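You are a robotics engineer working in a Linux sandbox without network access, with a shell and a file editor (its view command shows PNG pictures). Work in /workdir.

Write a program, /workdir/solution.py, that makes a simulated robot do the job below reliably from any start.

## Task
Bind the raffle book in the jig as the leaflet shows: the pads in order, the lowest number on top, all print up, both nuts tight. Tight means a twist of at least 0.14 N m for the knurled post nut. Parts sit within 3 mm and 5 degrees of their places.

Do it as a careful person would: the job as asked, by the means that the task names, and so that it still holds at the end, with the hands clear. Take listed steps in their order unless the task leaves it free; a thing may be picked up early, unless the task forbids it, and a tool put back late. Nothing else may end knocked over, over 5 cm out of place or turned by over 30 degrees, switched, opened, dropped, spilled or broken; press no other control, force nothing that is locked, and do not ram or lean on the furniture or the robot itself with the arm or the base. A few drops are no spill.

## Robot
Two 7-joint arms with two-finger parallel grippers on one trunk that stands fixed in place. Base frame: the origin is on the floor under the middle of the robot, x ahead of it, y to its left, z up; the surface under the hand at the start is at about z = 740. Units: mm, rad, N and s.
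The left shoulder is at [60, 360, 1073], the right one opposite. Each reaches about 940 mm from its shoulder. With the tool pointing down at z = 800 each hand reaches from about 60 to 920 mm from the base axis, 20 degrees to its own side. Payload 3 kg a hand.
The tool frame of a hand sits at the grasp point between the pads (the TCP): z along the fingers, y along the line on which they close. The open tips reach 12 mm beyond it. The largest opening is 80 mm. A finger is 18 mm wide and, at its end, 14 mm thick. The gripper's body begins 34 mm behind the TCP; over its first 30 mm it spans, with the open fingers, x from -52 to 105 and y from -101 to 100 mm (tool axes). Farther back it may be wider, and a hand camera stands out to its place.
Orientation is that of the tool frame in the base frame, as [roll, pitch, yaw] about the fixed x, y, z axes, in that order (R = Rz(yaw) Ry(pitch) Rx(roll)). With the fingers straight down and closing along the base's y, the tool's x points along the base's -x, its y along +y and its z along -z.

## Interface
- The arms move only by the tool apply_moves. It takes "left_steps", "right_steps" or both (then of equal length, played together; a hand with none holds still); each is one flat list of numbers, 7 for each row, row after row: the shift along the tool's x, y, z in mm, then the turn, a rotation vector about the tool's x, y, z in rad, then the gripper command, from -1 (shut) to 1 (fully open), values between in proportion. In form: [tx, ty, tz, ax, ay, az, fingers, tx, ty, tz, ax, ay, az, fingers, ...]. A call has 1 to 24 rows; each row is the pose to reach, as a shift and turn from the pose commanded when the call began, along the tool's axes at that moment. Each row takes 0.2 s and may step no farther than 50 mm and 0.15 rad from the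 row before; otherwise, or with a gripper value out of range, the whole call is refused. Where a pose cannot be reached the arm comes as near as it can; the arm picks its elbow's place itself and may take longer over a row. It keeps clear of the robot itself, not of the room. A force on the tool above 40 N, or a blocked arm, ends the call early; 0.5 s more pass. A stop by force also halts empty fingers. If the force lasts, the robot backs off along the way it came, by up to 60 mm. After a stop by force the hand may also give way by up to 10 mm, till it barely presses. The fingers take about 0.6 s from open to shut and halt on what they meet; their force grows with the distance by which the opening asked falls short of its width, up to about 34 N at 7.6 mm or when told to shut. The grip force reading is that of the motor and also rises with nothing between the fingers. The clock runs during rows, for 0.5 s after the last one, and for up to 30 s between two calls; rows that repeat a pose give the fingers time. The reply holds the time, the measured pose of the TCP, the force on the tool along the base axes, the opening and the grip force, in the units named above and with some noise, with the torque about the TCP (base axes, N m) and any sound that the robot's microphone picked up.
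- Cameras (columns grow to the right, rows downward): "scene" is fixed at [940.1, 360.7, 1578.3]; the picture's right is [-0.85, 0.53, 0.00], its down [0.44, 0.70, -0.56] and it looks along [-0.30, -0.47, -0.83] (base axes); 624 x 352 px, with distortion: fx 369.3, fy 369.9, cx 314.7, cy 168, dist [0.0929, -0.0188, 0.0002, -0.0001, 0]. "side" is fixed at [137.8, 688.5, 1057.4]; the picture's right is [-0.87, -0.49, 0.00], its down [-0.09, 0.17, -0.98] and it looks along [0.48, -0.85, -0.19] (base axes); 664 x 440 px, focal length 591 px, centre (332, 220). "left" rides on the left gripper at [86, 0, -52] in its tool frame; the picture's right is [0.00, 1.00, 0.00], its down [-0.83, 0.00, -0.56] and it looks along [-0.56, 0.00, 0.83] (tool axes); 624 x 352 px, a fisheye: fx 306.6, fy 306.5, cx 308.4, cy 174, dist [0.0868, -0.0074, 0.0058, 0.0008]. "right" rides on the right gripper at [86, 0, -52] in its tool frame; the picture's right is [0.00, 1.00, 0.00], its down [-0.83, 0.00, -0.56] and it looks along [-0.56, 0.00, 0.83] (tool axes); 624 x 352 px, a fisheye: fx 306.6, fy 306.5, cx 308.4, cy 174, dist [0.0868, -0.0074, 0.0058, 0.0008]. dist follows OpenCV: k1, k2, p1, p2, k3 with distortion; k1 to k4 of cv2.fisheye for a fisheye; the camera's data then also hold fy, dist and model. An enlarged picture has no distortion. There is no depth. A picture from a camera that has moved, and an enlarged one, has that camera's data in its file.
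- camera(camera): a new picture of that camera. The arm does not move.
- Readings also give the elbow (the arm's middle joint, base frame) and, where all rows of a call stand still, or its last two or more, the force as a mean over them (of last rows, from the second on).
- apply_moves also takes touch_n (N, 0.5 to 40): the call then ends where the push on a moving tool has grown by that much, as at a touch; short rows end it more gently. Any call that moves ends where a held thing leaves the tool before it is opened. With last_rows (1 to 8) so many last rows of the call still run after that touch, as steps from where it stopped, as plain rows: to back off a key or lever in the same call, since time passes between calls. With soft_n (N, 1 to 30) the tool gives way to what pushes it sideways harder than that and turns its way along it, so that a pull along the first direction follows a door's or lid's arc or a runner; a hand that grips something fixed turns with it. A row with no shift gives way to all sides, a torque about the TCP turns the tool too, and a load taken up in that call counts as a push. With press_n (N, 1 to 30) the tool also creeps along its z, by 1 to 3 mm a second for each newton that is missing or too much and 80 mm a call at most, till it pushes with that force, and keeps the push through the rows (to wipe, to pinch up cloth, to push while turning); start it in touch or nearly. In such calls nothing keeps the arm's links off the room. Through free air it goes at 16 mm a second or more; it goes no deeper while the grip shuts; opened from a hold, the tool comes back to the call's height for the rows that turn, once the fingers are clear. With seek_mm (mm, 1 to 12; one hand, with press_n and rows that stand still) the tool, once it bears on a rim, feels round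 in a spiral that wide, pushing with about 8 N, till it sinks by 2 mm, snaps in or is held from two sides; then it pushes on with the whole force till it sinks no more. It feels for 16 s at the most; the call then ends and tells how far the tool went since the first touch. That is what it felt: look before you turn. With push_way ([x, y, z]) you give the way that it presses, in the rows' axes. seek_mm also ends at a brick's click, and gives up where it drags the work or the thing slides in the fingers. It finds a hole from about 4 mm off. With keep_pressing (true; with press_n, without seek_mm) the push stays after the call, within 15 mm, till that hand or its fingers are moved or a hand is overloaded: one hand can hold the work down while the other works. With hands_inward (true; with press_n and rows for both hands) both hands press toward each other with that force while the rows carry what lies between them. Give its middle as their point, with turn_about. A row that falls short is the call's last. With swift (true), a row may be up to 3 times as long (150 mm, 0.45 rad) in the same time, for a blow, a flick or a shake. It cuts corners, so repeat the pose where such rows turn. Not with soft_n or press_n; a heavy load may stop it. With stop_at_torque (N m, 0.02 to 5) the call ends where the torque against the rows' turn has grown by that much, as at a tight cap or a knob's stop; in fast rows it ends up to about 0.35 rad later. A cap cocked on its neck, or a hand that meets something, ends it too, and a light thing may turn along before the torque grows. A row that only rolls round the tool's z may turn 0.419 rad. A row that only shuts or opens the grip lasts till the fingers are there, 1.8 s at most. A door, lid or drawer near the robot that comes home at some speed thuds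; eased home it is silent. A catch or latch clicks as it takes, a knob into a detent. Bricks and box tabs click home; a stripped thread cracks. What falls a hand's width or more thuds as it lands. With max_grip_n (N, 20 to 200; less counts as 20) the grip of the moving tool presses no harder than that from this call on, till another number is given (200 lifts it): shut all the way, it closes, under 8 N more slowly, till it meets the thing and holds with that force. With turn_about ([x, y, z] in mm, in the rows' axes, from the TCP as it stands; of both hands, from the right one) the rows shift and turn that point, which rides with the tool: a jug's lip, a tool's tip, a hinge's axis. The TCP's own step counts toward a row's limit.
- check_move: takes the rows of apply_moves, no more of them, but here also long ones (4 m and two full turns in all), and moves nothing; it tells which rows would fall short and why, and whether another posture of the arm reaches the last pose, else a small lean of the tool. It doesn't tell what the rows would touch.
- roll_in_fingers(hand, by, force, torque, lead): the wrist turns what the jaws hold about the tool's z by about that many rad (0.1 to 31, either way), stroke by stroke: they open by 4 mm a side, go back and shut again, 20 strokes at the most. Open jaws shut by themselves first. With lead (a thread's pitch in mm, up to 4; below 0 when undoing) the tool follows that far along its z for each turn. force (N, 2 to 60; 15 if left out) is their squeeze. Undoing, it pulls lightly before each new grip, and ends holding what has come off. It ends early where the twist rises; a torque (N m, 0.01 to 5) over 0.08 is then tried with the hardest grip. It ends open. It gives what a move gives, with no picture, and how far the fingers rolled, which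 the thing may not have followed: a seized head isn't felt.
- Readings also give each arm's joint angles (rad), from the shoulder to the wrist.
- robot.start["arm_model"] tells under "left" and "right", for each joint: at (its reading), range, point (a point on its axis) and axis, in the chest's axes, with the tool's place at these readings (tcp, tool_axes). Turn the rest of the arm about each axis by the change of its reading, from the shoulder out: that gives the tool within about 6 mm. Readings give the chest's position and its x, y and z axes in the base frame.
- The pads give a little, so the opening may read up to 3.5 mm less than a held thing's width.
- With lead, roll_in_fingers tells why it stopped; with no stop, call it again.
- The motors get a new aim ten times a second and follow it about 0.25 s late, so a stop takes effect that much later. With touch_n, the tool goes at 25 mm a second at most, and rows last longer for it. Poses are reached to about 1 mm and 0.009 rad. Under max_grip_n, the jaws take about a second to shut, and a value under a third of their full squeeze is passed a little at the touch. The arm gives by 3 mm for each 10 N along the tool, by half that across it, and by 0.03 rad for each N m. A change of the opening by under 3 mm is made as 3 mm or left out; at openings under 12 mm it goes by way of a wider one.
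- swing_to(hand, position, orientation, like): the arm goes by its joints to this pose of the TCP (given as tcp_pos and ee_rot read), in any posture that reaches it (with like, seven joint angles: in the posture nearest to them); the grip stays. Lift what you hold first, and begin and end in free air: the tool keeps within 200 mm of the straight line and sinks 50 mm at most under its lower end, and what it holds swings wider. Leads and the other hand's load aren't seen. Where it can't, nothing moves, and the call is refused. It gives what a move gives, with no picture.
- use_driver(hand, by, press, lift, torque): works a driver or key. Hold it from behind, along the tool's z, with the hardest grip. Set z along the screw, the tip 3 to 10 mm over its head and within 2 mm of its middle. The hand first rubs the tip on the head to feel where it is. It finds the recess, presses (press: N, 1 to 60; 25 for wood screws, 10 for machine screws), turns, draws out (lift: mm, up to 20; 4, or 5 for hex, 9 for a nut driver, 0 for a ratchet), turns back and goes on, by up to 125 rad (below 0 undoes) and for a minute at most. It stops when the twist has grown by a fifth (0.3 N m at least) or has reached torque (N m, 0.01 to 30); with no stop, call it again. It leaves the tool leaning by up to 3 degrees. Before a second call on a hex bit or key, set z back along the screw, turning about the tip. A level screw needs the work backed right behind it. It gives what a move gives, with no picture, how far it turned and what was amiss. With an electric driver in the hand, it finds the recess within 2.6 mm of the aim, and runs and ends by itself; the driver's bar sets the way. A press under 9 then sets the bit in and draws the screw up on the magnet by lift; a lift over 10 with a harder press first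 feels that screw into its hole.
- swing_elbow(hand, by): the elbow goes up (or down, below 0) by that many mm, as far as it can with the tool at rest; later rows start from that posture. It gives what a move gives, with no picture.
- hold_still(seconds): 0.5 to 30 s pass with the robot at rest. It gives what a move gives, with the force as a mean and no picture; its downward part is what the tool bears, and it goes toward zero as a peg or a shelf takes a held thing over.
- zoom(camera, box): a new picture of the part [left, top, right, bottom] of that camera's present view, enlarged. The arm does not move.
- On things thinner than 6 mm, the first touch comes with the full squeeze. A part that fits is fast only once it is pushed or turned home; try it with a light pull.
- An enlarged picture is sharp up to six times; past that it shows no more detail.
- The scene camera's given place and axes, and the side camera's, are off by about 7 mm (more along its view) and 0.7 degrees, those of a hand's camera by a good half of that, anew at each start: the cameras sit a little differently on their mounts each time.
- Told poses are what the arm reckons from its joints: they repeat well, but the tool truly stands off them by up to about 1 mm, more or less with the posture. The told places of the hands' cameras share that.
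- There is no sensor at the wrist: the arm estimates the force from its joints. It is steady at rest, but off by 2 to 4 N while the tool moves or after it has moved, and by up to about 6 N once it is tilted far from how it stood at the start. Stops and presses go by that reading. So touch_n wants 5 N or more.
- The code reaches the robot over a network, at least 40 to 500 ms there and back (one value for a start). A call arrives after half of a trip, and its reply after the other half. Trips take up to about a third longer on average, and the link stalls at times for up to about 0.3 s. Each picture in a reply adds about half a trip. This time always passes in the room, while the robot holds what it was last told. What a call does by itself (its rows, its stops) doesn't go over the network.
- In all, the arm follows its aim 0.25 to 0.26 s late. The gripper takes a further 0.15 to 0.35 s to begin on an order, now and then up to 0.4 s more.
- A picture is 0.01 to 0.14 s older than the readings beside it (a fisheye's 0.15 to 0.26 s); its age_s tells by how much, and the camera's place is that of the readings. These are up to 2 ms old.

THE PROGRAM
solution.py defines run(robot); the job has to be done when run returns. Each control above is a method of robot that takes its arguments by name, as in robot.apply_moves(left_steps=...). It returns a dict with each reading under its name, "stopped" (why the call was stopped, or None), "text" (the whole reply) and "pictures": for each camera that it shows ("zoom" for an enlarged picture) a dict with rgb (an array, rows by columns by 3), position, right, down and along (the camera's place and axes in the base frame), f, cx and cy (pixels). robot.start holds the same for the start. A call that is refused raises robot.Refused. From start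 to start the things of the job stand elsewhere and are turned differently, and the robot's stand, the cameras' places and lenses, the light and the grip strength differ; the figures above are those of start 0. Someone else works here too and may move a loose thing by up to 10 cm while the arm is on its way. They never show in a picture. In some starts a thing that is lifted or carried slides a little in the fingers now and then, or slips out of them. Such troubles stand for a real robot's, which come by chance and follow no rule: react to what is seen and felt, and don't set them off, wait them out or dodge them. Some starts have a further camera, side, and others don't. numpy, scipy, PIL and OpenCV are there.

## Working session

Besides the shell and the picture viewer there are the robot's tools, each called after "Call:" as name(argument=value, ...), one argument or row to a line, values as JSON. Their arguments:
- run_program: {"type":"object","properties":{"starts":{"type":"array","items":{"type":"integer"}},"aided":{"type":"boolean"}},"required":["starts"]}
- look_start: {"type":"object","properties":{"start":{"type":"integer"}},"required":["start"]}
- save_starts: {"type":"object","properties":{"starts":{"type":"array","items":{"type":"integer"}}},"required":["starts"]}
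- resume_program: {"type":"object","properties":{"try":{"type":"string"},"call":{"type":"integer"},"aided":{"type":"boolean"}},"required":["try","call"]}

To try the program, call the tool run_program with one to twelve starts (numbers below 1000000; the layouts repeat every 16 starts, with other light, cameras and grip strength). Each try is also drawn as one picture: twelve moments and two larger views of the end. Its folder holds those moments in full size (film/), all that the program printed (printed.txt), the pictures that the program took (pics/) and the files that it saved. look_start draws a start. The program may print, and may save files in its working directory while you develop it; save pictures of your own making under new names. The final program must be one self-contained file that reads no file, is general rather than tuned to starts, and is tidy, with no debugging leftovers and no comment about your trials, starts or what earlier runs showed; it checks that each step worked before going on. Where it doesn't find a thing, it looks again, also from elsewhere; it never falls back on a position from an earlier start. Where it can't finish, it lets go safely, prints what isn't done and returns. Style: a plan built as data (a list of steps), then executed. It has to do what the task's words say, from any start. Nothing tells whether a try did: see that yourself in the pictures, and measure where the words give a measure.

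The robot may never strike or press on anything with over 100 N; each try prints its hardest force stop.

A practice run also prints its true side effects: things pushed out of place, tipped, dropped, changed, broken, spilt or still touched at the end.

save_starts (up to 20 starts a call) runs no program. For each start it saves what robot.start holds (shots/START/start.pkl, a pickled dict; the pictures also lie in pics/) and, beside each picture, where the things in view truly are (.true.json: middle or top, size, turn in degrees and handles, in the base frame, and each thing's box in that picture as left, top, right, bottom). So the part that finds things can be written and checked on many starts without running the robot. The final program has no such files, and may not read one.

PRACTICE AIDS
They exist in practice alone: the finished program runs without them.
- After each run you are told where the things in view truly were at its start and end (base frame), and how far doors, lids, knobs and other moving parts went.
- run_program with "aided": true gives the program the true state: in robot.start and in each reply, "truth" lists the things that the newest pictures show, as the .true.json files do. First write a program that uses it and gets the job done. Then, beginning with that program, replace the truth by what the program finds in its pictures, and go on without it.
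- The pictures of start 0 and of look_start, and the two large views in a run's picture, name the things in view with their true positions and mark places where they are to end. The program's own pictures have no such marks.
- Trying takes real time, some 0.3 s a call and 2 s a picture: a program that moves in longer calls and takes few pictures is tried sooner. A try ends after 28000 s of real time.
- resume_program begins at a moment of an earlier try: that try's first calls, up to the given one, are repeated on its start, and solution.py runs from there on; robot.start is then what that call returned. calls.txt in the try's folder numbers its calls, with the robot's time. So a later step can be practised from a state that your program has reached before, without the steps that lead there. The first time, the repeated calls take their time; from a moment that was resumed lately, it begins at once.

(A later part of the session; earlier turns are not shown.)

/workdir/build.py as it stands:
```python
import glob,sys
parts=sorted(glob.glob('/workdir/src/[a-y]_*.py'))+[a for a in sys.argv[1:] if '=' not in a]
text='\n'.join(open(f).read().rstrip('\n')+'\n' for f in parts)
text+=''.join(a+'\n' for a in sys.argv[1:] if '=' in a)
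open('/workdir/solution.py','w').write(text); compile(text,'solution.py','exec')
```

```bash
cd /workdir && cat exp/dev.py && cat exp/drops.py && cat drops.py lg.py slips.py && ls runs | tail -30
```

```text
# ---- dev hooks
import os,pickle,time,traceback,json
np.set_printoptions(precision=2,suppress=True,linewidth=220)
RESUME=None
STOP_AFTER=None
_LOG=open('log.txt','w',buffering=1); _S=dict(t=0,n=0,calls=0,truth={},view=0,depth=0,step=0)
def log(*a): print(f"[{_S['calls']:3d} t{_S['t']:6.1f}]"+'  '*_S['depth'],*a,file=_LOG)
def ps(T): return f"{place(T)} yaw {math.degrees(heading(T)):.2f} n {T[:2,2]*57.3}"
class Spy:
    def __init__(s,r): s.r=r; s.start=r.start; s.Refused=r.Refused
    def __getattr__(s,name):
        f=getattr(s.r,name)
        def g(**k):
            rep=f(**k); _S['calls']+=1; _S['t']=rep.get('t',_S['t'])
            if rep.get('truth'): _S['truth']=rep['truth']
            if name not in('zoom','camera'):
                side=k.get('hand') or ('left' if 'left_steps' in k else 'right')
                opt={a:b for a,b in k.items() if not a.endswith('_steps')}
                ex=' | '.join(l for l in rep['text'].split('\n') if not l.startswith(('t:','left_','right_','chest','right joints','left joints')))
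                log(' .',name[:4],side[0],len(k.get(side+'_steps',[]))//7,opt or '',rep[side+'_tcp_pos'],'F',rep[side+'_contact_force'],'w',rep[side+'_width'],*(['g',rep[side+'_grasp_force']] if 'max_grip_n' in k else []),ex[:400], *(['T',rep[side+'_ft_torque']] if 'touch_n' in opt else []))
            return rep
        return g
def _wrap(cls,name,show=lambda a,r:''):
    f=getattr(cls,name)
    def g(self,*a,**k):
        log(name,*[x.name if isinstance(x,Thing) else x.side if isinstance(x,Arm) else x.title if isinstance(x,Step) else '' for x in a]); _S['depth']+=1; t=time.process_time()
        try: r=f(self,*a,**k)
        except Trouble as e: log('TROUBLE',e); raise
        finally: _S['depth']-=1
        s=show(a,r)
        if s: log('=>',name,s,f'cpu {time.process_time()-t:.1f}')
        return r
    setattr(cls,name,g)
def _pose(a,r): return 'None' if r is None else ps(r)
_wrap(Binder,'calibrate',lambda a,r:f"{r} {ps(a[0].jig)} seat {place(a[0].lens.seat)} {rotvec(a[0].lens.seat)*1000}")
for _n in ('find','aim_point','free_spot'): _wrap(Binder,_n,_pose)
_wrap(Binder,'regard_load',lambda a,r:f"{place(r)} lean {np.degrees(lean_of(r))} yaw {math.degrees(heading(r@DOWN)):.2f}")
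_wrap(Binder,'choose_grasp',lambda a,r:f"{r[0].side} {place(r[1].hold)} lean {np.degrees(lean_of(r[1].hold))} yaw {math.degrees(heading(r[1].hold@DOWN)):.0f} cost {r[1].cost:.1f} open {r[1].opening}")
_wrap(Binder,'inspect',lambda a,r:ps(r[1]))
_wrap(Binder,'confirm',lambda a,r:str(r))
for _n in ('take','set_aside','lower_between_fences','slide_down_posts','set_on_post','press_home','tighten','let_go','bring'): _wrap(Binder,_n)
_look=Arm.look
def look(self,points):
    v=_look(self,points); _S['view']+=1; v.number=_S['view']
    with open('views.pkl','ab') as f: pickle.dump(dict(number=v.number,call=_S['calls'],side=self.side,told=v.told,tool=v.tool,opening=v.opening,focal=v.focal,centre=v.centre,seat=self.lens.seat,table=self.lens.table,truth=_S['truth'],
        jpg=cv2.imencode('.jpg',v.rgb.round().astype(np.uint8)[:,:,::-1],[cv2.IMWRITE_JPEG_QUALITY,97,cv2.IMWRITE_JPEG_SAMPLING_FACTOR,cv2.IMWRITE_JPEG_SAMPLING_FACTOR_444])[1]),f)
    return v
Arm.look=look
_fit=fit
def fit(edges,views,guess,*a,**k):
    r=_fit(edges,views,guess,*a,**k); _S['n']+=1
    log(f"fit#{_S['n']} v{views[-1].number} {edges[0].colour}",ps(r.pose),{n:round(s,2) for n,s in r.support.items()})
    with open('fits.pkl','ab') as f: pickle.dump(dict(n=_S['n'],views=[v.number for v in views],edges=[(type(e).__name__,e.__dict__) for e in edges],guess=guess,pose=r.pose,args=a,kw=k,support=r.support),f)
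    return r
_carry_out=Binder.carry_out
def carry_out(self,step):
    i=_S['step']; _S['step']+=1
    if RESUME and i<RESUME[1]:
        if i==0: self.survey(step)
        elif step.action!='tighten': self.mounted.append(step); self.loose.remove(step.thing)
        return True
    if STOP_AFTER is not None and i>STOP_AFTER: return False
    st=dict(table=self.table,jig=self.jig,leaflet=self.leaflet,last_seen=self.last_seen,ground=self.ground.heights.astype(np.float16),calls=_S['calls'],
            arms=[dict(seat=a.lens.seat,table=a.lens.table,jig=a.jig,opening=a.opening) for a in self.arms])
    pickle.dump(st,open(f'state{i}.pkl','wb')); log('==== STEP',i,step.title,'leaflet',self.leaflet,'table',self.table)
    r=_carry_out(self,step)
    for t in _S['truth'] or []:
        if step.thing and step.thing.name.split()[0] in t['name']: log('truth',t)
    return r
Binder.carry_out=carry_out
_run=run
def run(robot):
    spy=Spy(robot)
    if RESUME:
        st=pickle.load(open(f'/workdir/runs/{RESUME[0]}/state{RESUME[1]}.pkl','rb'))
        spy.start={**pickle.load(open('/workdir/shots/0/start.pkl','rb')),**{k:v for k,v in robot.start.items() if k!='pictures'}}
        if 'left_tcp_pos' not in robot.start: spy.start.update({k:v for k,v in robot.hold_still(seconds=0.5).items() if k!='pictures'})
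        def survey(self,step):
            self.table,self.jig,self.leaflet,self.last_seen=st['table'],st['jig'],st['leaflet'],st['last_seen']; self.ground.heights=st['ground'].astype(float)
            for a,s in zip(self.arms,st['arms']): a.lens.seat,a.lens.table,a.jig,a.opening=s['seat'],s['table'],s['jig'],s['opening']
        Binder.survey=survey
    try: _run(spy)
    except BaseException: log(traceback.format_exc()); print(traceback.format_exc()[-600:])
import random
DROP_P=0.8
_carry=Binder.carry; _dropped=set()
def carry(self,pose):
    key=len(self.mounted); load=self.load; arm=load.arm
    rnd=random.Random(int(abs(self.robot.start['left_tcp_pos'][0])*1000)+key*7+DROP_SEED)
    if key in _dropped or place(pose)[2]<self.table+8 or rnd.random()>DROP_P: return _carry(self,pose)
    _dropped.add(key)
    floor=self.post_top+14 if self.mounted else self.table+45
    goal=raised(pose,max(0.0,floor-place(pose)[2]))@load.hold
    arm.rise(place(goal)[2]); poses=arm.path(goal,ROW_SHIFT)+[goal]*2
    if len(poses)>22: arm.drive(poses[:-22]); poses=poses[-22:]
    cut=rnd.randrange(max(0,len(poses)-6),len(poses)-1) if rnd.random()<0.5 else rnd.randrange(0,len(poses)-1)
    wide=2*min(arm.width+16,80)/80-1
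    rows=[float(v) for i,p in enumerate(poses) for s in [inverse(arm.aim)@p] for v in (*place(s),*rotvec(s),wide if i>=cut else -1)]
    arm.rest(self.robot.apply_moves(**{arm.side+'_steps':rows})); arm.opening=arm.width+5
    self.robot.hold_still(seconds=1.5); self.last_seen[load.thing.name]=place(poses[min(cut+1,len(poses)-1)]); self.load=None
    arm.rise(self.clear_height+60); T=[]
    for cam in ('scene',arm.side): T+=self.robot.camera(camera=cam).get('truth') or []
    word=load.thing.name.split()[0]; seen={str(t['centre']):t for t in T if word in t['name'] and 'rest' not in t['name']}
    log('DROP',load.thing.name,'left',round(float(length(place(poses[cut])-place(goal)))),[(carried(inverse(self.jig),t['centre']).round().astype(int).tolist(),t['tilt']) for t in seen.values()])
    raise Trouble('drop')
Binder.carry=carry
def tighten(self,step): return True
Binder.tighten=tighten
_print=print
def print(*a,**k):
    if 'file' in k: return _print(*a,**k)
    if str(a[0]).startswith('not done') and not _S.get('said'): _S['said']=1; _print(*a)
    elif not str(a[0]).startswith('not done') and 'Error' in str(a[0]): _print(*a)
import sys,re
for run in sys.argv[1:]:
    out=[]
    for l in open(f'/workdir/runs/{run}/log.txt'):
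        if '] ' in l and ' DROP ' in l: out.append('\n  '+re.sub(r'[,\[\]()]','',l.split('DROP ')[1]).strip().replace(' pad','').replace('left ','d'))
        elif 'TROUBLE' in l:
            t=l.split('TROUBLE ')[1].strip()
            t=next((v for k,v in {'drop':'','nowhere':'NOTSEEN','no hand':'NOGRASP','met some':'MET','did not close':'NOCLOSE','slipped':'SLIP','no longer':'MOVED','posts are':'POSTS','not to be seen':'BOOK','does not sit':'INHAND','does not go':'NOGO'}.items() if k in t),t[:40])
            if t and (not out or out[-1]!=t): out.append(t)
        elif re.search(r'\] +press_home',l): out.append('press')
        elif re.search(r'\] +set_aside',l): out.append('aside')
    print(run[4:],' '.join(out))
import sys,re
# lg.py run level from to : level 0 headlines, 1 +fits, 2 +guarded moves, 3 all
run=sys.argv[1]; lev=int(sys.argv[2]); lo=int(sys.argv[3]) if len(sys.argv)>3 else 0; hi=int(sys.argv[4]) if len(sys.argv)>4 else 99999
for l in open(f'/workdir/runs/{run}/log.txt'):
    m=re.match(r'\[ *(\d+) t *([\d.]+)\] *(.*)',l)
    if not m: print(l.rstrip()); continue
    n=int(m[1]); s=m[3].strip()
    if not lo<=n<=hi: continue
    s=re.sub(r'\((left|right) hand\): the force on the tool changed by as much as was asked.*?(T \[|$)',r'TOUCH \2',s); s=s.replace('; the commanded pose is now the measured one','').replace("{'touch_n': 6.0}",'~')
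    s=re.sub(r' +',' ',s).replace('[ ','[').replace("'",''); s=re.sub(r' cpu [\d.]+','',s); s=re.sub(r'(?<=\]) T \[.*\]$','',s) if '~' in s else s
    if s.startswith('. '): k=3 if re.search(r'w [\d.]+ *$',s) and '~' not in s and '{' not in s else (2 if 'stopped' not in s and 'sound' not in s.lower() else 1)
    elif s.startswith('fit#'): k=1
    elif s.startswith(('====','TROUBLE','=> choose','=> confirm','=> free','=> calib','truth','DROP')): k=0
    elif s.startswith('=>'): k=1
    else: k=3 if s.startswith(('find','regard','aim_point','choose','confirm','inspect','free_spot','bring')) else 1
    if '~' in s: s=re.sub(r' T \[.*\]$','',s)
    if k<=lev: print(n,s[:230])
import sys,re
for run in sys.argv[1:]:
    L=open(f'/workdir/runs/{run}/log.txt').read().split('\n'); step=''
    for i,l in enumerate(L):
        if '==== STEP' in l: step=' '.join(l.split('STEP')[1].split()[:5])
        if 'left the tool' in l:
            g=next(x for x in reversed(L[:i]) if ' g ' in x); t=lambda x: float(re.search(r't *([\d.]+)\]',x)[1]); p=lambda x: re.search(r' (\[[-\d., ]+\]) F',x)[1]
            nxt=next((x for x in L[i:] if '=> find' in x),'')
            print(run[4:],step,'| grip',p(g),'+%.1fs'%(t(l)-t(g)),'lost',p(l),l.split('left the tool')[1][:60],'| found',re.sub(r' +',' ',nxt.split('find')[-1].split('cpu')[0]))
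010_start5
010_start6
011_start1
012_start1
013_start1
014_start1
015_start1
016_start1
017_start0
017_start1
017_start2
018_start0
019_start10
019_start11
019_start13
019_start3
019_start4
019_start5
019_start6
019_start8
020_start12
020_start14
020_start15
020_start16
020_start21
020_start22
020_start26
020_start27
020_start7
020_start9
```

View /workdir/start0/pics/000_scene.png

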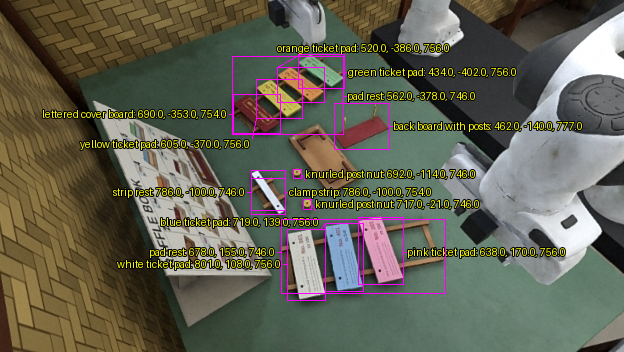

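```bash
cd /workdir && cp -r src src_old2 && python build.py exp/dev.py && tail -3 solution.py
```

```text
        Binder.survey=survey
    try: _run(spy)
    except BaseException: log(traceback.format_exc()); print(traceback.format_exc()[-600:])
```

Call:
run_program(
  starts=[100,101,102,103,104,105,106,107,108,109,110,111],
)

```text
start 100: the program ran to its end; ended at 1040 s after 594 calls; force stops 0; side effects: none; picture: runs/021_start100/film.png
truly, at the start (base frame, mm): back board with posts middle [567.0, -17.0, 782.0], turned -114.0 degrees; orange ticket pad middle [581.0, -365.0, 756.0], turned -70.0 degrees; blue ticket pad middle [776.0, 140.0, 756.0], turned -97.0 degrees; green ticket pad middle [498.0, -392.0, 756.0], turned -71.0 degrees; pink ticket pad middle [689.0, 148.0, 756.0], turned -94.0 degrees; yellow ticket pad middle [663.0, -338.0, 756.0], turned -74.0 degrees; white ticket pad middle [862.0, 132.0, 756.0], turned -94.0 degrees; lettered cover board middle [746.0, -310.0, 754.0], turned -72.0 degrees; clamp strip middle [797.0, -105.0, 754.0], turned -100.0 degrees; knurled post nut middle [865.0, -52.0, 746.0], turned -105.0 degrees; knurled post nut middle [751.0, 5.0, 746.0], turned -24.0 degrees; pad rest middle [621.0, -352.0, 746.0], turned -72.0 degrees; pad rest middle [732.0, 144.0, 746.0], turned -95.0 degrees; strip rest middle [797.0, -105.0, 746.0], turned -100.0 degrees
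truly, at the end (base frame, mm): back board with posts middle [655.0, -121.0, 789.0], turned -90.0 degrees; orange ticket pad middle [655.0, -121.0, 760.0], turned -90.0 degrees; blue ticket pad middle [655.0, -120.0, 767.0], turned -90.0 degrees; green ticket pad middle [654.0, -121.0, 775.0], turned -90.0 degrees; pink ticket pad middle [655.0, -121.0, 783.0], turned -90.0 degrees; yellow ticket pad middle [655.0, -121.0, 791.0], turned -91.0 degrees; white ticket pad middle [655.0, -121.0, 799.0], turned -90.0 degrees; lettered cover board middle [655.0, -121.0, 805.0], turned -90.0 degrees; clamp strip middle [672.0, -121.0, 810.0], turned -90.0 degrees; knurled post nut middle [672.0, -171.0, 818.0], turned 14.0 degrees; knurled post nut middle [673.0, -71.0, 818.0], turned -140.0 degrees; pad rest middle [621.0, -352.0, 746.0], turned -72.0 degrees

start 101: the program ran to its end; ended at 760 s after 444 calls; force stops 0; side effects: none; picture: runs/021_start101/film.png
truly, at the start (base frame, mm): back board with posts middle [537.0, 13.0, 789.0], turned 143.0 degrees; orange ticket pad middle [546.0, -288.0, 756.0], turned -85.0 degrees; blue ticket pad middle [655.0, 205.0, 756.0], turned -94.0 degrees; green ticket pad middle [459.0, -294.0, 756.0], turned -86.0 degrees; pink ticket pad middle [568.0, 208.0, 756.0], turned -90.0 degrees; yellow ticket pad middle [633.0, -283.0, 756.0], turned -89.0 degrees; white ticket pad middle [742.0, 203.0, 756.0], turned -91.0 degrees; lettered cover board middle [720.0, -278.0, 754.0], turned -87.0 degrees; clamp strip middle [755.0, -92.0, 754.0], turned -56.0 degrees; knurled post nut middle [657.0, 100.0, 746.0], turned 67.0 degrees; pad rest middle [611.0, 207.0, 746.0], turned -92.0 degrees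; pad rest middle [589.0, -286.0, 746.0], turned -87.0 degrees; strip rest middle [755.0, -92.0, 746.0], turned -56.0 degrees; leaflet middle [974.0, -20.0, 873.0], turned -90.0 degrees
truly, at the end (base frame, mm): back board with posts middle [604.0, -20.0, 789.0], turned -90.0 degrees; orange ticket pad middle [604.0, -20.0, 760.0], turned -90.0 degrees; blue ticket pad middle [604.0, -21.0, 768.0], turned -90.0 degrees; green ticket pad middle [604.0, -21.0, 776.0], turned -90.0 degrees; pink ticket pad middle [604.0, -20.0, 784.0], turned -90.0 degrees; yellow ticket pad middle [604.0, -20.0, 792.0], turned -90.0 degrees; white ticket pad middle [604.0, -20.0, 800.0], turned -90.0 degrees; lettered cover board middle [604.0, -20.0, 806.0], turned -90.0 degrees; clamp strip middle [622.0, -20.0, 810.0], turned -90.0 degrees; knurled post nut middle [657.0, 100.0, 746.0], turned 67.0 degrees; knurled post nut middle [450.0, -21.0, 746.0], turned 136.0 degrees; pad rest middle [589.0, -286.0, 746.0], turned -87.0 degrees; pad rest middle [611.0, 207.0, 746.0], turned -92.0 degrees
thread the cover on the posts: the part slipped out of the fingers
put a nut on the left post: the nut no longer lies where it was seen
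put a nut on the left post: the nut no longer lies where it was seen
put a nut on the left post: the nut no longer lies where it was seen
put a nut on the left post: the nut no longer lies where it was seen
put a nut on the left post: the nut no longer lies where it was seen
put a nut on the left post: the nut no longer lies where it was seen
put a nut on the left post: the nut no longer lies where it was seen
put a nut on the left post: the nut no longer lies where it was seen
put a nut on the left post: the nut no longer lies where it was seen
not done: put a nut on the left post
not done: tighten the left nut
not done: put a nut on the right post
not done: tighten the right nut
not done: make sure that the left nut is still tight

start 102: the program ran to its end; ended at 1081 s after 594 calls; force stops 0; side effects: none; picture: runs/021_start102/film.png
truly, at the start (base frame, mm): back board with posts middle [545.0, -47.0, 784.0], turned -39.0 degrees; orange ticket pad middle [674.0, -405.0, 756.0], turned -73.0 degrees; blue ticket pad middle [773.0, 97.0, 756.0], turned -95.0 degrees; green ticket pad middle [590.0, -428.0, 756.0], turned -73.0 degrees; pink ticket pad middle [686.0, 101.0, 756.0], turned -91.0 degrees; yellow ticket pad middle [758.0, -382.0, 756.0], turned -76.0 degrees; white ticket pad middle [860.0, 93.0, 756.0], turned -92.0 degrees; lettered cover board middle [842.0, -359.0, 754.0], turned -74.0 degrees; clamp strip middle [834.0, -157.0, 754.0], turned -87.0 degrees; knurled post nut middle [572.0, -269.0, 746.0], turned -3.0 degrees; knurled post nut middle [688.0, -13.0, 746.0], turned -68.0 degrees; pad rest middle [729.0, 99.0, 746.0], turned -93.0 degrees; pad rest middle [715.0, -394.0, 746.0], turned -74.0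 degrees; strip rest middle [834.0, -157.0, 746.0], turned -87.0 degrees
truly, at the end (base frame, mm): back board with posts middle [655.0, -170.0, 789.0], turned -90.0 degrees; orange ticket pad middle [655.0, -170.0, 760.0], turned -90.0 degrees; blue ticket pad middle [655.0, -170.0, 768.0], turned -90.0 degrees; green ticket pad middle [655.0, -170.0, 775.0], turned -90.0 degrees; pink ticket pad middle [655.0, -170.0, 783.0], turned -90.0 degrees; yellow ticket pad middle [655.0, -170.0, 791.0], turned -90.0 degrees; white ticket pad middle [655.0, -170.0, 799.0], turned -90.0 degrees; lettered cover board middle [654.0, -170.0, 805.0], turned -90.0 degrees; clamp strip middle [672.0, -171.0, 809.0], turned 90.0 degrees; knurled post nut middle [673.0, -120.0, 818.0], turned -76.0 degrees; knurled post nut middle [672.0, -220.0, 818.0], turned 36.0 degrees; pad rest middle [715.0, -394.0, 746.0], turned -74.0 degrees

start 103: the program ran to its end; ended at 928 s after 559 calls; force stops 0; side effects: none; picture: runs/021_start103/film.png
truly, at the start (base frame, mm): back board with posts middle [472.0, -93.0, 777.0], turned -94.0 degrees; orange ticket pad middle [547.0, -331.0, 756.0], turned -90.0 degrees; blue ticket pad middle [693.0, 140.0, 756.0], turned -84.0 degrees; green ticket pad middle [460.0, -330.0, 756.0], turned -90.0 degrees; pink ticket pad middle [607.0, 128.0, 756.0], turned -80.0 degrees; yellow ticket pad middle [634.0, -333.0, 756.0], turned -93.0 degrees; white ticket pad middle [779.0, 152.0, 756.0], turned -81.0 degrees; lettered cover board middle [721.0, -334.0, 754.0], turned -91.0 degrees; clamp strip middle [763.0, -129.0, 754.0], turned -80.0 degrees; knurled post nut middle [707.0, -208.0, 746.0],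 turned 25.0 degrees; knurled post nut middle [481.0, -211.0, 746.0], turned 176.0 degrees; pad rest middle [590.0, -332.0, 746.0], turned -91.0 degrees; pad rest middle [649.0, 134.0, 746.0], turned -82.0 degrees; strip rest middle [763.0, -129.0, 746.0], turned -80.0 degrees
truly, at the end (base frame, mm): back board with posts middle [605.0, -121.0, 789.0], turned -90.0 degrees; orange ticket pad middle [605.0, -120.0, 760.0], turned -91.0 degrees; blue ticket pad middle [605.0, -121.0, 768.0], turned -90.0 degrees; green ticket pad middle [605.0, -121.0, 775.0], turned -90.0 degrees; pink ticket pad middle [605.0, -121.0, 783.0], turned -90.0 degrees; yellow ticket pad middle [605.0, -121.0, 791.0], turned -90.0 degrees; white ticket pad middle [605.0, -121.0, 799.0], turned -90.0 degrees; lettered cover board middle [605.0, -120.0, 805.0], turned -90.0 degrees; clamp strip middle [622.0, -121.0, 809.0], turned -90.0 degrees; knurled post nut middle [623.0, -71.0, 818.0], turned -52.0 degrees; knurled post nut middle [622.0, -171.0, 818.0], turned -43.0 degrees; pad rest middle [590.0, -332.0, 746.0], turned -91.0 degrees
thread the cover on the posts: the part slipped out of the fingers

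start 104: the program ran to its end; ended at 975 s after 578 calls; force stops 1, the hardest at 40 N; side effects: none; picture: runs/021_start104/film.png
truly, at the start (base frame, mm): back board with posts middle [480.0, -4.0, 783.0], turned 25.0 degrees; orange ticket pad middle [609.0, -377.0, 756.0], turned -69.0 degrees; blue ticket pad middle [697.0, 205.0, 756.0], turned -112.0 degrees; green ticket pad middle [527.0, -406.0, 756.0], turned -69.0 degrees; pink ticket pad middle [615.0, 234.0, 756.0], turned -108.0 degrees; yellow ticket pad middle [691.0, -347.0, 756.0], turned -72.0 degrees; white ticket pad middle [779.0, 176.0, 756.0], turned -109.0 degrees; lettered cover board middle [773.0, -318.0, 754.0], turned -70.0 degrees; clamp strip middle [736.0, -122.0, 754.0], turned -78.0 degrees; knurled post nut middle [685.0, 47.0, 746.0], turned -22.0 degrees; knurled post nut middle [594.0, 78.0, 746.0], turned -7.0 degrees; strip rest middle [736.0, -122.0, 746.0], turned -78.0 degrees; pad rest middle [649.0, -362.0, 746.0], turned -70.0 degrees; pad rest middle [655.0, 220.0, 746.0], turned -110.0 degrees; leaflet middle [974.0, -70.0, 873.0], turned -90.0 degrees
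truly, at the end (base frame, mm): back board with posts middle [605.0, -70.0, 789.0], turned -90.0 degrees; orange ticket pad middle [604.0, -71.0, 760.0], turned -90.0 degrees; blue ticket pad middle [605.0, -70.0, 767.0], turned -90.0 degrees; green ticket pad middle [605.0, -70.0, 775.0], turned -90.0 degrees; pink ticket pad middle [605.0, -70.0, 783.0], turned -90.0 degrees; yellow ticket pad middle [605.0, -71.0, 791.0], turned -90.0 degrees; white ticket pad middle [605.0, -70.0, 799.0], turned -90.0 degrees; lettered cover board middle [605.0, -71.0, 805.0], turned -90.0 degrees; clamp strip middle [623.0, -71.0, 810.0], turned -90.0 degrees; knurled post nut middle [622.0, -121.0, 818.0], turned 163.0 degrees; knurled post nut middle [623.0, -21.0, 818.0], turned -111.0 degrees; pad rest middle [649.0, -362.0, 746.0], turned -70.0 degrees; pad rest middle [655.0, 220.0, 746.0], turned -110.0 degrees
thread the clamp strip on the posts: the fingers did not close on the clamp strip

start 105: the program ran to its end; ended at 923 s after 569 calls; force stops 0; side effects: none; picture: runs/021_start105/film.png
truly, at the start (base frame, mm): back board with posts middle [518.0, 124.0, 789.0], turned 45.0 degrees; orange ticket pad middle [534.0, -350.0, 756.0], turned -77.0 degrees; blue ticket pad middle [717.0, 121.0, 756.0], turned -104.0 degrees; green ticket pad middle [449.0, -366.0, 756.0], turned -78.0 degrees; pink ticket pad middle [632.0, 139.0, 756.0], turned -101.0 degrees; yellow ticket pad middle [620.0, -333.0, 756.0], turned -81.0 degrees; white ticket pad middle [802.0, 103.0, 756.0], turned -101.0 degrees; lettered cover board middle [705.0, -316.0, 754.0], turned -79.0 degrees; clamp strip middle [766.0, -62.0, 754.0], turned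 -73.0 degrees; knurled post nut middle [484.0, -152.0, 746.0], turned -130.0 degrees; knurled post nut middle [688.0, -13.0, 746.0], turned 124.0 degrees; pad rest middle [577.0, -341.0, 746.0], turned -79.0 degrees; pad rest middle [674.0, 130.0, 746.0], turned -102.0 degrees; strip rest middle [766.0, -62.0, 746.0], turned -73.0 degrees; leaflet middle [974.0, -120.0, 873.0], turned -90.0 degrees
truly, at the end (base frame, mm): back board with posts middle [605.0, -120.0, 789.0], turned -90.0 degrees; orange ticket pad middle [605.0, -120.0, 760.0], turned -90.0 degrees; blue ticket pad middle [605.0, -120.0, 767.0], turned -90.0 degrees; green ticket pad middle [605.0, -120.0, 775.0], turned -90.0 degrees; pink ticket pad middle [605.0, -119.0, 783.0], turned -90.0 degrees; yellow ticket pad middle [605.0, -120.0, 791.0], turned -90.0 degrees; white ticket pad middle [605.0, -119.0, 799.0], turned -90.0 degrees; lettered cover board middle [605.0, -120.0, 805.0], turned -90.0 degrees; clamp strip middle [622.0, -120.0, 810.0], turned -90.0 degrees; knurled post nut middle [623.0, -70.0, 818.0], turned 169.0 degrees; knurled post nut middle [622.0, -170.0, 818.0], turned -3.0 degrees; pad rest middle [577.0, -341.0, 746.0], turned -79.0 degrees

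start 106: the program ran to its end; ended at 939 s after 579 calls; force stops 0; side effects: none; picture: runs/021_start106/film.png
truly, at the start (base frame, mm): back board with posts middle [424.0, 307.0, 785.0], turned 174.0 degrees; orange ticket pad middle [523.0, -290.0, 756.0], turned -92.0 degrees; blue ticket pad middle [683.0, 238.0, 756.0], turned -100.0 degrees; green ticket pad middle [436.0, -284.0, 756.0], turned -93.0 degrees; pink ticket pad middle [597.0, 250.0, 756.0], turned -97.0 degrees; yellow ticket pad middle [610.0, -296.0, 756.0], turned -96.0 degrees; white ticket pad middle [769.0, 226.0, 756.0], turned -97.0 degrees; lettered cover board middle [696.0, -302.0, 754.0], turned -94.0 degrees; clamp strip middle [754.0, -88.0, 754.0], turned -63.0 degrees; knurled post nut middle [816.0, 27.0, 746.0], turned -50.0 degrees; knurled post nut middle [706.0, 44.0, 746.0], turned 87.0 degrees; pad rest middle [640.0, 244.0, 746.0], turned -98.0 degrees; pad rest middle [566.0, -293.0, 746.0], turned -94.0 degrees; strip rest middle [754.0, -88.0, 746.0], turned -63.0 degrees
truly, at the end (base frame, mm): back board with posts middle [605.0, -21.0, 789.0], turned -90.0 degrees; orange ticket pad middle [605.0, -21.0, 760.0], turned -90.0 degrees; blue ticket pad middle [605.0, -21.0, 767.0], turned -90.0 degrees; green ticket pad middle [605.0, -21.0, 775.0], turned -90.0 degrees; pink ticket pad middle [605.0, -20.0, 783.0], turned -91.0 degrees; yellow ticket pad middle [605.0, -21.0, 791.0], turned -90.0 degrees; white ticket pad middle [605.0, -20.0, 799.0], turned -90.0 degrees; lettered cover board middle [605.0, -21.0, 805.0], turned -90.0 degrees; clamp strip middle [622.0, -21.0, 809.0], turned -90.0 degrees; knurled post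 nut middle [622.0, -71.0, 818.0], turned 43.0 degrees; knurled post nut middle [623.0, 29.0, 818.0], turned 22.0 degrees; pad rest middle [566.0, -293.0, 746.0], turned -94.0 degrees; pad rest middle [640.0, 244.0, 746.0], turned -98.0 degrees
put a nut on the left post: the part slipped out of the fingers

start 107: the program ran to its end; ended at 1168 s after 637 calls; force stops 0; side effects: none; picture: runs/021_start107/film.png
truly, at the start (base frame, mm): back board with posts middle [493.0, 277.0, 787.0], turned -53.0 degrees; orange ticket pad middle [629.0, -252.0, 756.0], turned -93.0 degrees; blue ticket pad middle [724.0, 208.0, 756.0], turned -104.0 degrees; green ticket pad middle [542.0, -245.0, 756.0], turned -94.0 degrees; pink ticket pad middle [639.0, 227.0, 756.0], turned -101.0 degrees; yellow ticket pad middle [715.0, -259.0, 756.0], turned -97.0 degrees; white ticket pad middle [809.0, 189.0, 756.0], turned -101.0 degrees; lettered cover board middle [802.0, -267.0, 754.0], turned -95.0 degrees; clamp strip middle [756.0, -89.0, 754.0], turned -88.0 degrees; knurled post nut middle [782.0, 26.0, 746.0], turned -137.0 degrees; knurled post nut middle [564.0, -100.0, 746.0], turned 174.0 degrees; pad rest middle [671.0, -256.0, 746.0], turned -95.0 degrees; pad rest middle [681.0, 218.0, 746.0], turned -102.0 degrees; strip rest middle [756.0, -89.0, 746.0], turned -88.0 degrees
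truly, at the end (base frame, mm): back board with posts middle [655.0, -20.0, 789.0], turned -90.0 degrees; orange ticket pad middle [655.0, -20.0, 760.0], turned -90.0 degrees; blue ticket pad middle [655.0, -19.0, 767.0], turned -91.0 degrees; green ticket pad middle [655.0, -20.0, 775.0], turned -90.0 degrees; pink ticket pad middle [655.0, -19.0, 783.0], turned -90.0 degrees; yellow ticket pad middle [654.0, -20.0, 791.0], turned -90.0 degrees; white ticket pad middle [655.0, -20.0, 799.0], turned -90.0 degrees; lettered cover board middle [655.0, -19.0, 805.0], turned -90.0 degrees; clamp strip middle [672.0, -20.0, 810.0], turned -90.0 degrees; knurled post nut middle [673.0, 30.0, 818.0], turned 146.0 degrees; knurled post nut middle [672.0, -70.0, 818.0], turned 44.0 degrees; pad rest middle [671.0, -256.0, 746.0], turned -95.0 degrees; pad rest middle [681.0, 218.0, 746.0], turned -102.0 degrees
thread the blue pad on the posts: the part slipped out of the fingers
thread the yellow pad on the posts: the part slipped out of the fingers
thread the clamp strip on the posts: the part slipped out of the fingers

start 108: the program ran to its end; ended at 1123 s after 560 calls; force stops 0; side effects: none; picture: runs/021_start108/film.png
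truly, at the start (base frame, mm): back board with posts middle [676.0, 62.0, 785.0], turned -98.0 degrees; orange ticket pad middle [634.0, -243.0, 756.0], turned -83.0 degrees; blue ticket pad middle [599.0, 290.0, 756.0], turned -112.0 degrees; green ticket pad middle [548.0, -252.0, 756.0], turned -83.0 degrees; pink ticket pad middle [518.0, 320.0, 756.0], turned -109.0 degrees; yellow ticket pad middle [721.0, -234.0, 756.0], turned -86.0 degrees; white ticket pad middle [681.0, 259.0, 756.0], turned -109.0 degrees; lettered cover board middle [807.0, -225.0, 754.0], turned -84.0 degrees; clamp strip middle [741.0, 17.0, 754.0], turned -89.0 degrees; knurled post nut middle [789.0, -101.0, 746.0], turned -70.0 degrees; knurled post nut middle [499.0, 137.0, 746.0], turned -79.0 degrees; pad rest middle [558.0, 305.0, 746.0], turned -110.0 degrees
truly, at the end (base frame, mm): back board with posts middle [605.0, 30.0, 789.0], turned -90.0 degrees; orange ticket pad middle [605.0, 30.0, 760.0], turned -90.0 degrees; blue ticket pad middle [605.0, 30.0, 767.0], turned -90.0 degrees; green ticket pad middle [605.0, 30.0, 775.0], turned -91.0 degrees; pink ticket pad middle [605.0, 31.0, 783.0], turned -90.0 degrees; yellow ticket pad middle [605.0, 30.0, 791.0], turned -90.0 degrees; white ticket pad middle [605.0, 31.0, 799.0], turned -91.0 degrees; lettered cover board middle [606.0, 30.0, 805.0], turned -90.0 degrees; clamp strip middle [623.0, 30.0, 809.0], turned -90.0 degrees; knurled post nut middle [622.0, -20.0, 818.0], turned 88.0 degrees; knurled post nut middle [623.0, 80.0, 818.0], turned 171.0 degrees; pad rest middle [558.0, 305.0, 746.0], turned -110.0 degrees; pad rest middle [677.0, -238.0, 746.0], turned -84.0 degrees

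start 109: the program ran to its end; ended at 865 s after 563 calls; force stops 0; side effects: none; picture: runs/021_start109/film.png
truly, at the start (base frame, mm): back board with posts middle [457.0, 145.0, 788.0], turned 121.0 degrees; orange ticket pad middle [628.0, -343.0, 756.0], turned -83.0 degrees; blue ticket pad middle [670.0, 129.0, 756.0], turned -112.0 degrees; green ticket pad middle [541.0, -351.0, 756.0], turned -83.0 degrees; pink ticket pad middle [589.0, 159.0, 756.0], turned -108.0 degrees; yellow ticket pad middle [714.0, -334.0, 756.0], turned -86.0 degrees; white ticket pad middle [752.0, 100.0, 756.0], turned -109.0 degrees; lettered cover board middle [801.0, -326.0, 754.0], turned -84.0 degrees; clamp strip middle [730.0, -144.0, 754.0], turned -108.0 degrees; knurled post nut middle [825.0, -150.0, 746.0], turned -31.0 degrees; knurled post nut middle [743.0, -30.0, 746.0], turned -114.0 degrees; strip rest middle [730.0, -144.0, 746.0], turned -108.0 degrees; pad rest middle [670.0, -339.0, 746.0], turned -84.0 degrees; pad rest middle [629.0, 144.0, 746.0], turned -110.0 degrees
truly, at the end (base frame, mm): back board with posts middle [605.0, -120.0, 789.0], turned -90.0 degrees; orange ticket pad middle [605.0, -120.0, 760.0], turned -91.0 degrees; blue ticket pad middle [606.0, -120.0, 767.0], turned -90.0 degrees; green ticket pad middle [605.0, -120.0, 775.0], turned -91.0 degrees; pink ticket pad middle [605.0, -120.0, 783.0], turned -90.0 degrees; yellow ticket pad middle [605.0, -120.0, 791.0], turned -90.0 degrees; white ticket pad middle [605.0, -120.0, 799.0], turned -91.0 degrees; lettered cover board middle [605.0, -120.0, 805.0], turned -90.0 degrees; clamp strip middle [623.0, -120.0, 810.0], turned -90.0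 degrees; knurled post nut middle [623.0, -70.0, 818.0], turned 122.0 degrees; knurled post nut middle [622.0, -170.0, 818.0], turned 73.0 degrees; pad rest middle [670.0, -339.0, 746.0], turned -84.0 degrees

start 110: the program ran to its end; ended at 1129 s after 665 calls; force stops 0; side effects: none; picture: runs/021_start110/film.png
truly, at the start (base frame, mm): back board with posts middle [473.0, -144.0, 783.0], turned 155.0 degrees; orange ticket pad middle [576.0, -347.0, 756.0], turned -112.0 degrees; blue ticket pad middle [712.0, 161.0, 756.0], turned -101.0 degrees; green ticket pad middle [496.0, -312.0, 756.0], turned -112.0 degrees; pink ticket pad middle [626.0, 174.0, 756.0], turned -97.0 degrees; yellow ticket pad middle [656.0, -381.0, 756.0], turned -115.0 degrees; white ticket pad middle [798.0, 148.0, 756.0], turned -98.0 degrees; lettered cover board middle [735.0, -416.0, 754.0], turned -113.0 degrees; clamp strip middle [722.0, -35.0, 754.0], turned -106.0 degrees; knurled post nut middle [432.0, -35.0, 746.0], turned -76.0 degrees; knurled post nut middle [606.0, -196.0, 746.0], turned -121.0 degrees; pad rest middle [615.0, -364.0, 746.0], turned -113.0 degrees; pad rest middle [668.0, 167.0, 746.0], turned -99.0 degrees; strip rest middle [722.0, -35.0, 746.0], turned -106.0 degrees; leaflet middle [974.0, -70.0, 873.0], turned -90.0 degrees
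truly, at the end (base frame, mm): back board with posts middle [605.0, -71.0, 789.0], turned -90.0 degrees; orange ticket pad middle [605.0, -71.0, 760.0], turned -90.0 degrees; blue ticket pad middle [604.0, -70.0, 768.0], turned -91.0 degrees; green ticket pad middle [605.0, -70.0, 775.0], turned -91.0 degrees; pink ticket pad middle [605.0, -71.0, 783.0], turned -91.0 degrees; yellow ticket pad middle [605.0, -71.0, 791.0], turned -91.0 degrees; white ticket pad middle [605.0, -70.0, 799.0], turned -91.0 degrees; lettered cover board middle [605.0, -70.0, 805.0], turned -91.0 degrees; clamp strip middle [622.0, -70.0, 809.0], turned -91.0 degrees; knurled post nut middle [622.0, -121.0, 818.0], turned 103.0 degrees; knurled post nut middle [623.0, -21.0, 818.0], turned -82.0 degrees; pad rest middle [615.0, -364.0, 746.0], turned -113.0 degrees
thread the clamp strip on the posts: the fingers did not close on the clamp strip
put a nut on the left post: the part slipped out of the fingers

start 111: the program ran to its end; ended at 926 s after 555 calls; force stops 0; side effects: none; picture: runs/021_start111/film.png
truly, at the start (base frame, mm): back board with posts middle [465.0, -98.0, 777.0], turned -4.0 degrees; orange ticket pad middle [623.0, -408.0, 756.0], turned -108.0 degrees; blue ticket pad middle [662.0, 132.0, 756.0], turned -77.0 degrees; green ticket pad middle [541.0, -379.0, 756.0], turned -109.0 degrees; pink ticket pad middle [578.0, 110.0, 756.0], turned -74.0 degrees; yellow ticket pad middle [705.0, -438.0, 756.0], turned -112.0 degrees; white ticket pad middle [746.0, 154.0, 756.0], turned -74.0 degrees; lettered cover board middle [786.0, -467.0, 754.0], turned -110.0 degrees; clamp strip middle [786.0, -173.0, 754.0], turned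 -108.0 degrees; knurled post nut middle [835.0, -272.0, 746.0], turned 105.0 degrees; knurled post nut middle [698.0, -149.0, 746.0], turned -73.0 degrees; pad rest middle [619.0, 121.0, 746.0], turned -75.0 degrees; pad rest middle [663.0, -423.0, 746.0], turned -110.0 degrees; strip rest middle [786.0, -173.0, 746.0], turned -108.0 degrees
truly, at the end (base frame, mm): back board with posts middle [605.0, -171.0, 789.0], turned -90.0 degrees; orange ticket pad middle [605.0, -171.0, 760.0], turned -90.0 degrees; blue ticket pad middle [605.0, -171.0, 768.0], turned -91.0 degrees; green ticket pad middle [605.0, -171.0, 775.0], turned -91.0 degrees; pink ticket pad middle [605.0, -171.0, 783.0], turned -90.0 degrees; yellow ticket pad middle [605.0, -171.0, 791.0], turned -90.0 degrees; white ticket pad middle [604.0, -170.0, 799.0], turned -90.0 degrees; lettered cover board middle [605.0, -170.0, 805.0], turned -90.0 degrees; clamp strip middle [623.0, -171.0, 809.0], turned -90.0 degrees; knurled post nut middle [622.0, -221.0, 818.0], turned -103.0 degrees; knurled post nut middle [623.0, -121.0, 818.0], turned 88.0 degrees; pad rest middle [663.0, -423.0, 746.0], turned -110.0 degrees
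put a nut on the right post: the nut no longer lies where it was seen
```

```bash
cd /workdir && grep -n "STEP 10" runs/021_start101/log.txt; python lg.py 021_start101 1 355 400 | head -60
```

```text
614:[365 t 603.9] ==== STEP 10 put a nut on the left post leaflet 884.0 table 740.6249257229514
355 fit#133 v86 steel [622.91 -20.42 841.39] yaw 90.19 n [4.23 0.02] {outline: 0.9, holes: 1.0}
355 => regard_load [-8.08 0.89 11.57] lean [-4.14 -0.29 -0. ] yaw 0.04
355 slide_down_posts thread the clamp strip on the posts
358 fit#134 v87 steel [622.25 -18.38 817.16] yaw 90.11 n [0.24 0.05] {outline: 0.85, holes: 0.62}
358 => regard_load [-9.53 0.52 12.13] lean [-4.34 -0.35 -0. ] yaw 0.11
365 fit#135 v88 wood [604.58 -20.66 753.58] yaw -89.97 n [-0.04 -0.01] {outline: 0.59, screws: 0.61}
365 fit#136 v88 steel [621.98 -20.02 808.25] yaw -90.02 n [-0.73 -0.25] {outline: 0.98, holes: 0.69}
365 => inspect [-0.64 -0.07 -1.35] yaw -0.05 n [0.24 -0.69]
365 => confirm True
365 ==== STEP 10 put a nut on the left post leaflet 884.0 table 740.6249257229514
369 fit#137 v89 brass [540.98 8.29 743.3 ] yaw -0.00 n [0. 0.] {outline: 1.0, holes: 1.0}
369 => find [540.98 8.29 743.3 ] yaw -0.00 n [0. 0.]
369 => choose_grasp left [-2.47 0. 15.09] lean [0. -18.33 0. ] yaw 0 cost 4.5 open 34.6
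369 take left nut
372 fit#138 v90 brass [539.3 6.67 740.34] yaw -0.00 n [0. 0.] {outline: 0.35, holes: 0.12, flanks: 1.0}
372 TROUBLE the nut no longer lies where it was seen
372 TROUBLE the nut no longer lies where it was seen
372 let_go put a nut on the left post
375 fit#139 v91 brass [540.83 7.08 742.24] yaw 0.00 n [-0. -0.] {outline: 1.0, holes: 1.0}
375 => find [540.83 7.08 742.24] yaw 0.00 n [0. 0.]
375 => choose_grasp left [-2.47 0. 15.09] lean [0. -18.33 0. ] yaw 0 cost 4.5 open 34.6
375 take left nut
378 fit#140 v92 brass [540.2 6.88 729.31] yaw 0.00 n [-0. -0.] {outline: 0.0, holes: 0.06, flanks: 0.36}
378 TROUBLE the nut no longer lies where it was seen
378 TROUBLE the nut no longer lies where it was seen
378 let_go put a nut on the left post
381 fit#141 v93 brass [541.07 6.89 742.64] yaw -0.00 n [-0. 0.] {outline: 1.0, holes: 1.0}
381 => find [541.07 6.89 742.64] yaw -0.00 n [0. 0.]
381 => choose_grasp left [-2.47 0. 15.09] lean [0. -18.33 0. ] yaw 0 cost 4.5 open 34.6
381 take left nut
384 fit#142 v94 brass [540.08 6.82 729.67] yaw -0.00 n [-0. -0.] {outline: 0.05, holes: 0.06, flanks: 0.36}
384 TROUBLE the nut no longer lies where it was seen
384 TROUBLE the nut no longer lies where it was seen
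384 let_go put a nut on the left post
388 fit#143 v95 brass [541.2 7.3 742.15] yaw -0.00 n [-0. -0.] {outline: 1.0, holes: 1.0}
388 => find [541.2 7.3 742.15] yaw -0.00 n [0. 0.]
388 => choose_grasp left [-2.47 0. 15.09] lean [0. -18.33 0. ] yaw 0 cost 4.5 open 34.6
388 take left nut
392 fit#144 v96 brass [540.2 6.72 729.15] yaw 0.00 n [-0. -0.] {outline: 0.0, holes: 0.06, flanks: 0.36}
392 TROUBLE the nut no longer lies where it was seen
392 TROUBLE the nut no longer lies where it was seen
392 let_go put a nut on the left post
395 fit#145 v97 brass [540.85 7.01 742.71] yaw 0.00 n [0. 0.] {outline: 1.0, holes: 1.0}
395 => find [540.85 7.01 742.71] yaw 0.00 n [0. 0.]
395 => choose_grasp left [-2.47 0. 15.09] lean [0. -18.33 0. ] yaw 0 cost 4.5 open 34.6
395 take left nut
398 fit#146 v98 brass [541.35 6.91 728.4 ] yaw 0.00 n [-0. -0.] {outline: 0.0, holes: 0.12, flanks: 0.36}
398 TROUBLE the nut no longer lies where it was seen
398 TROUBLE the nut no longer lies where it was seen
398 let_go put a nut on the left post
```

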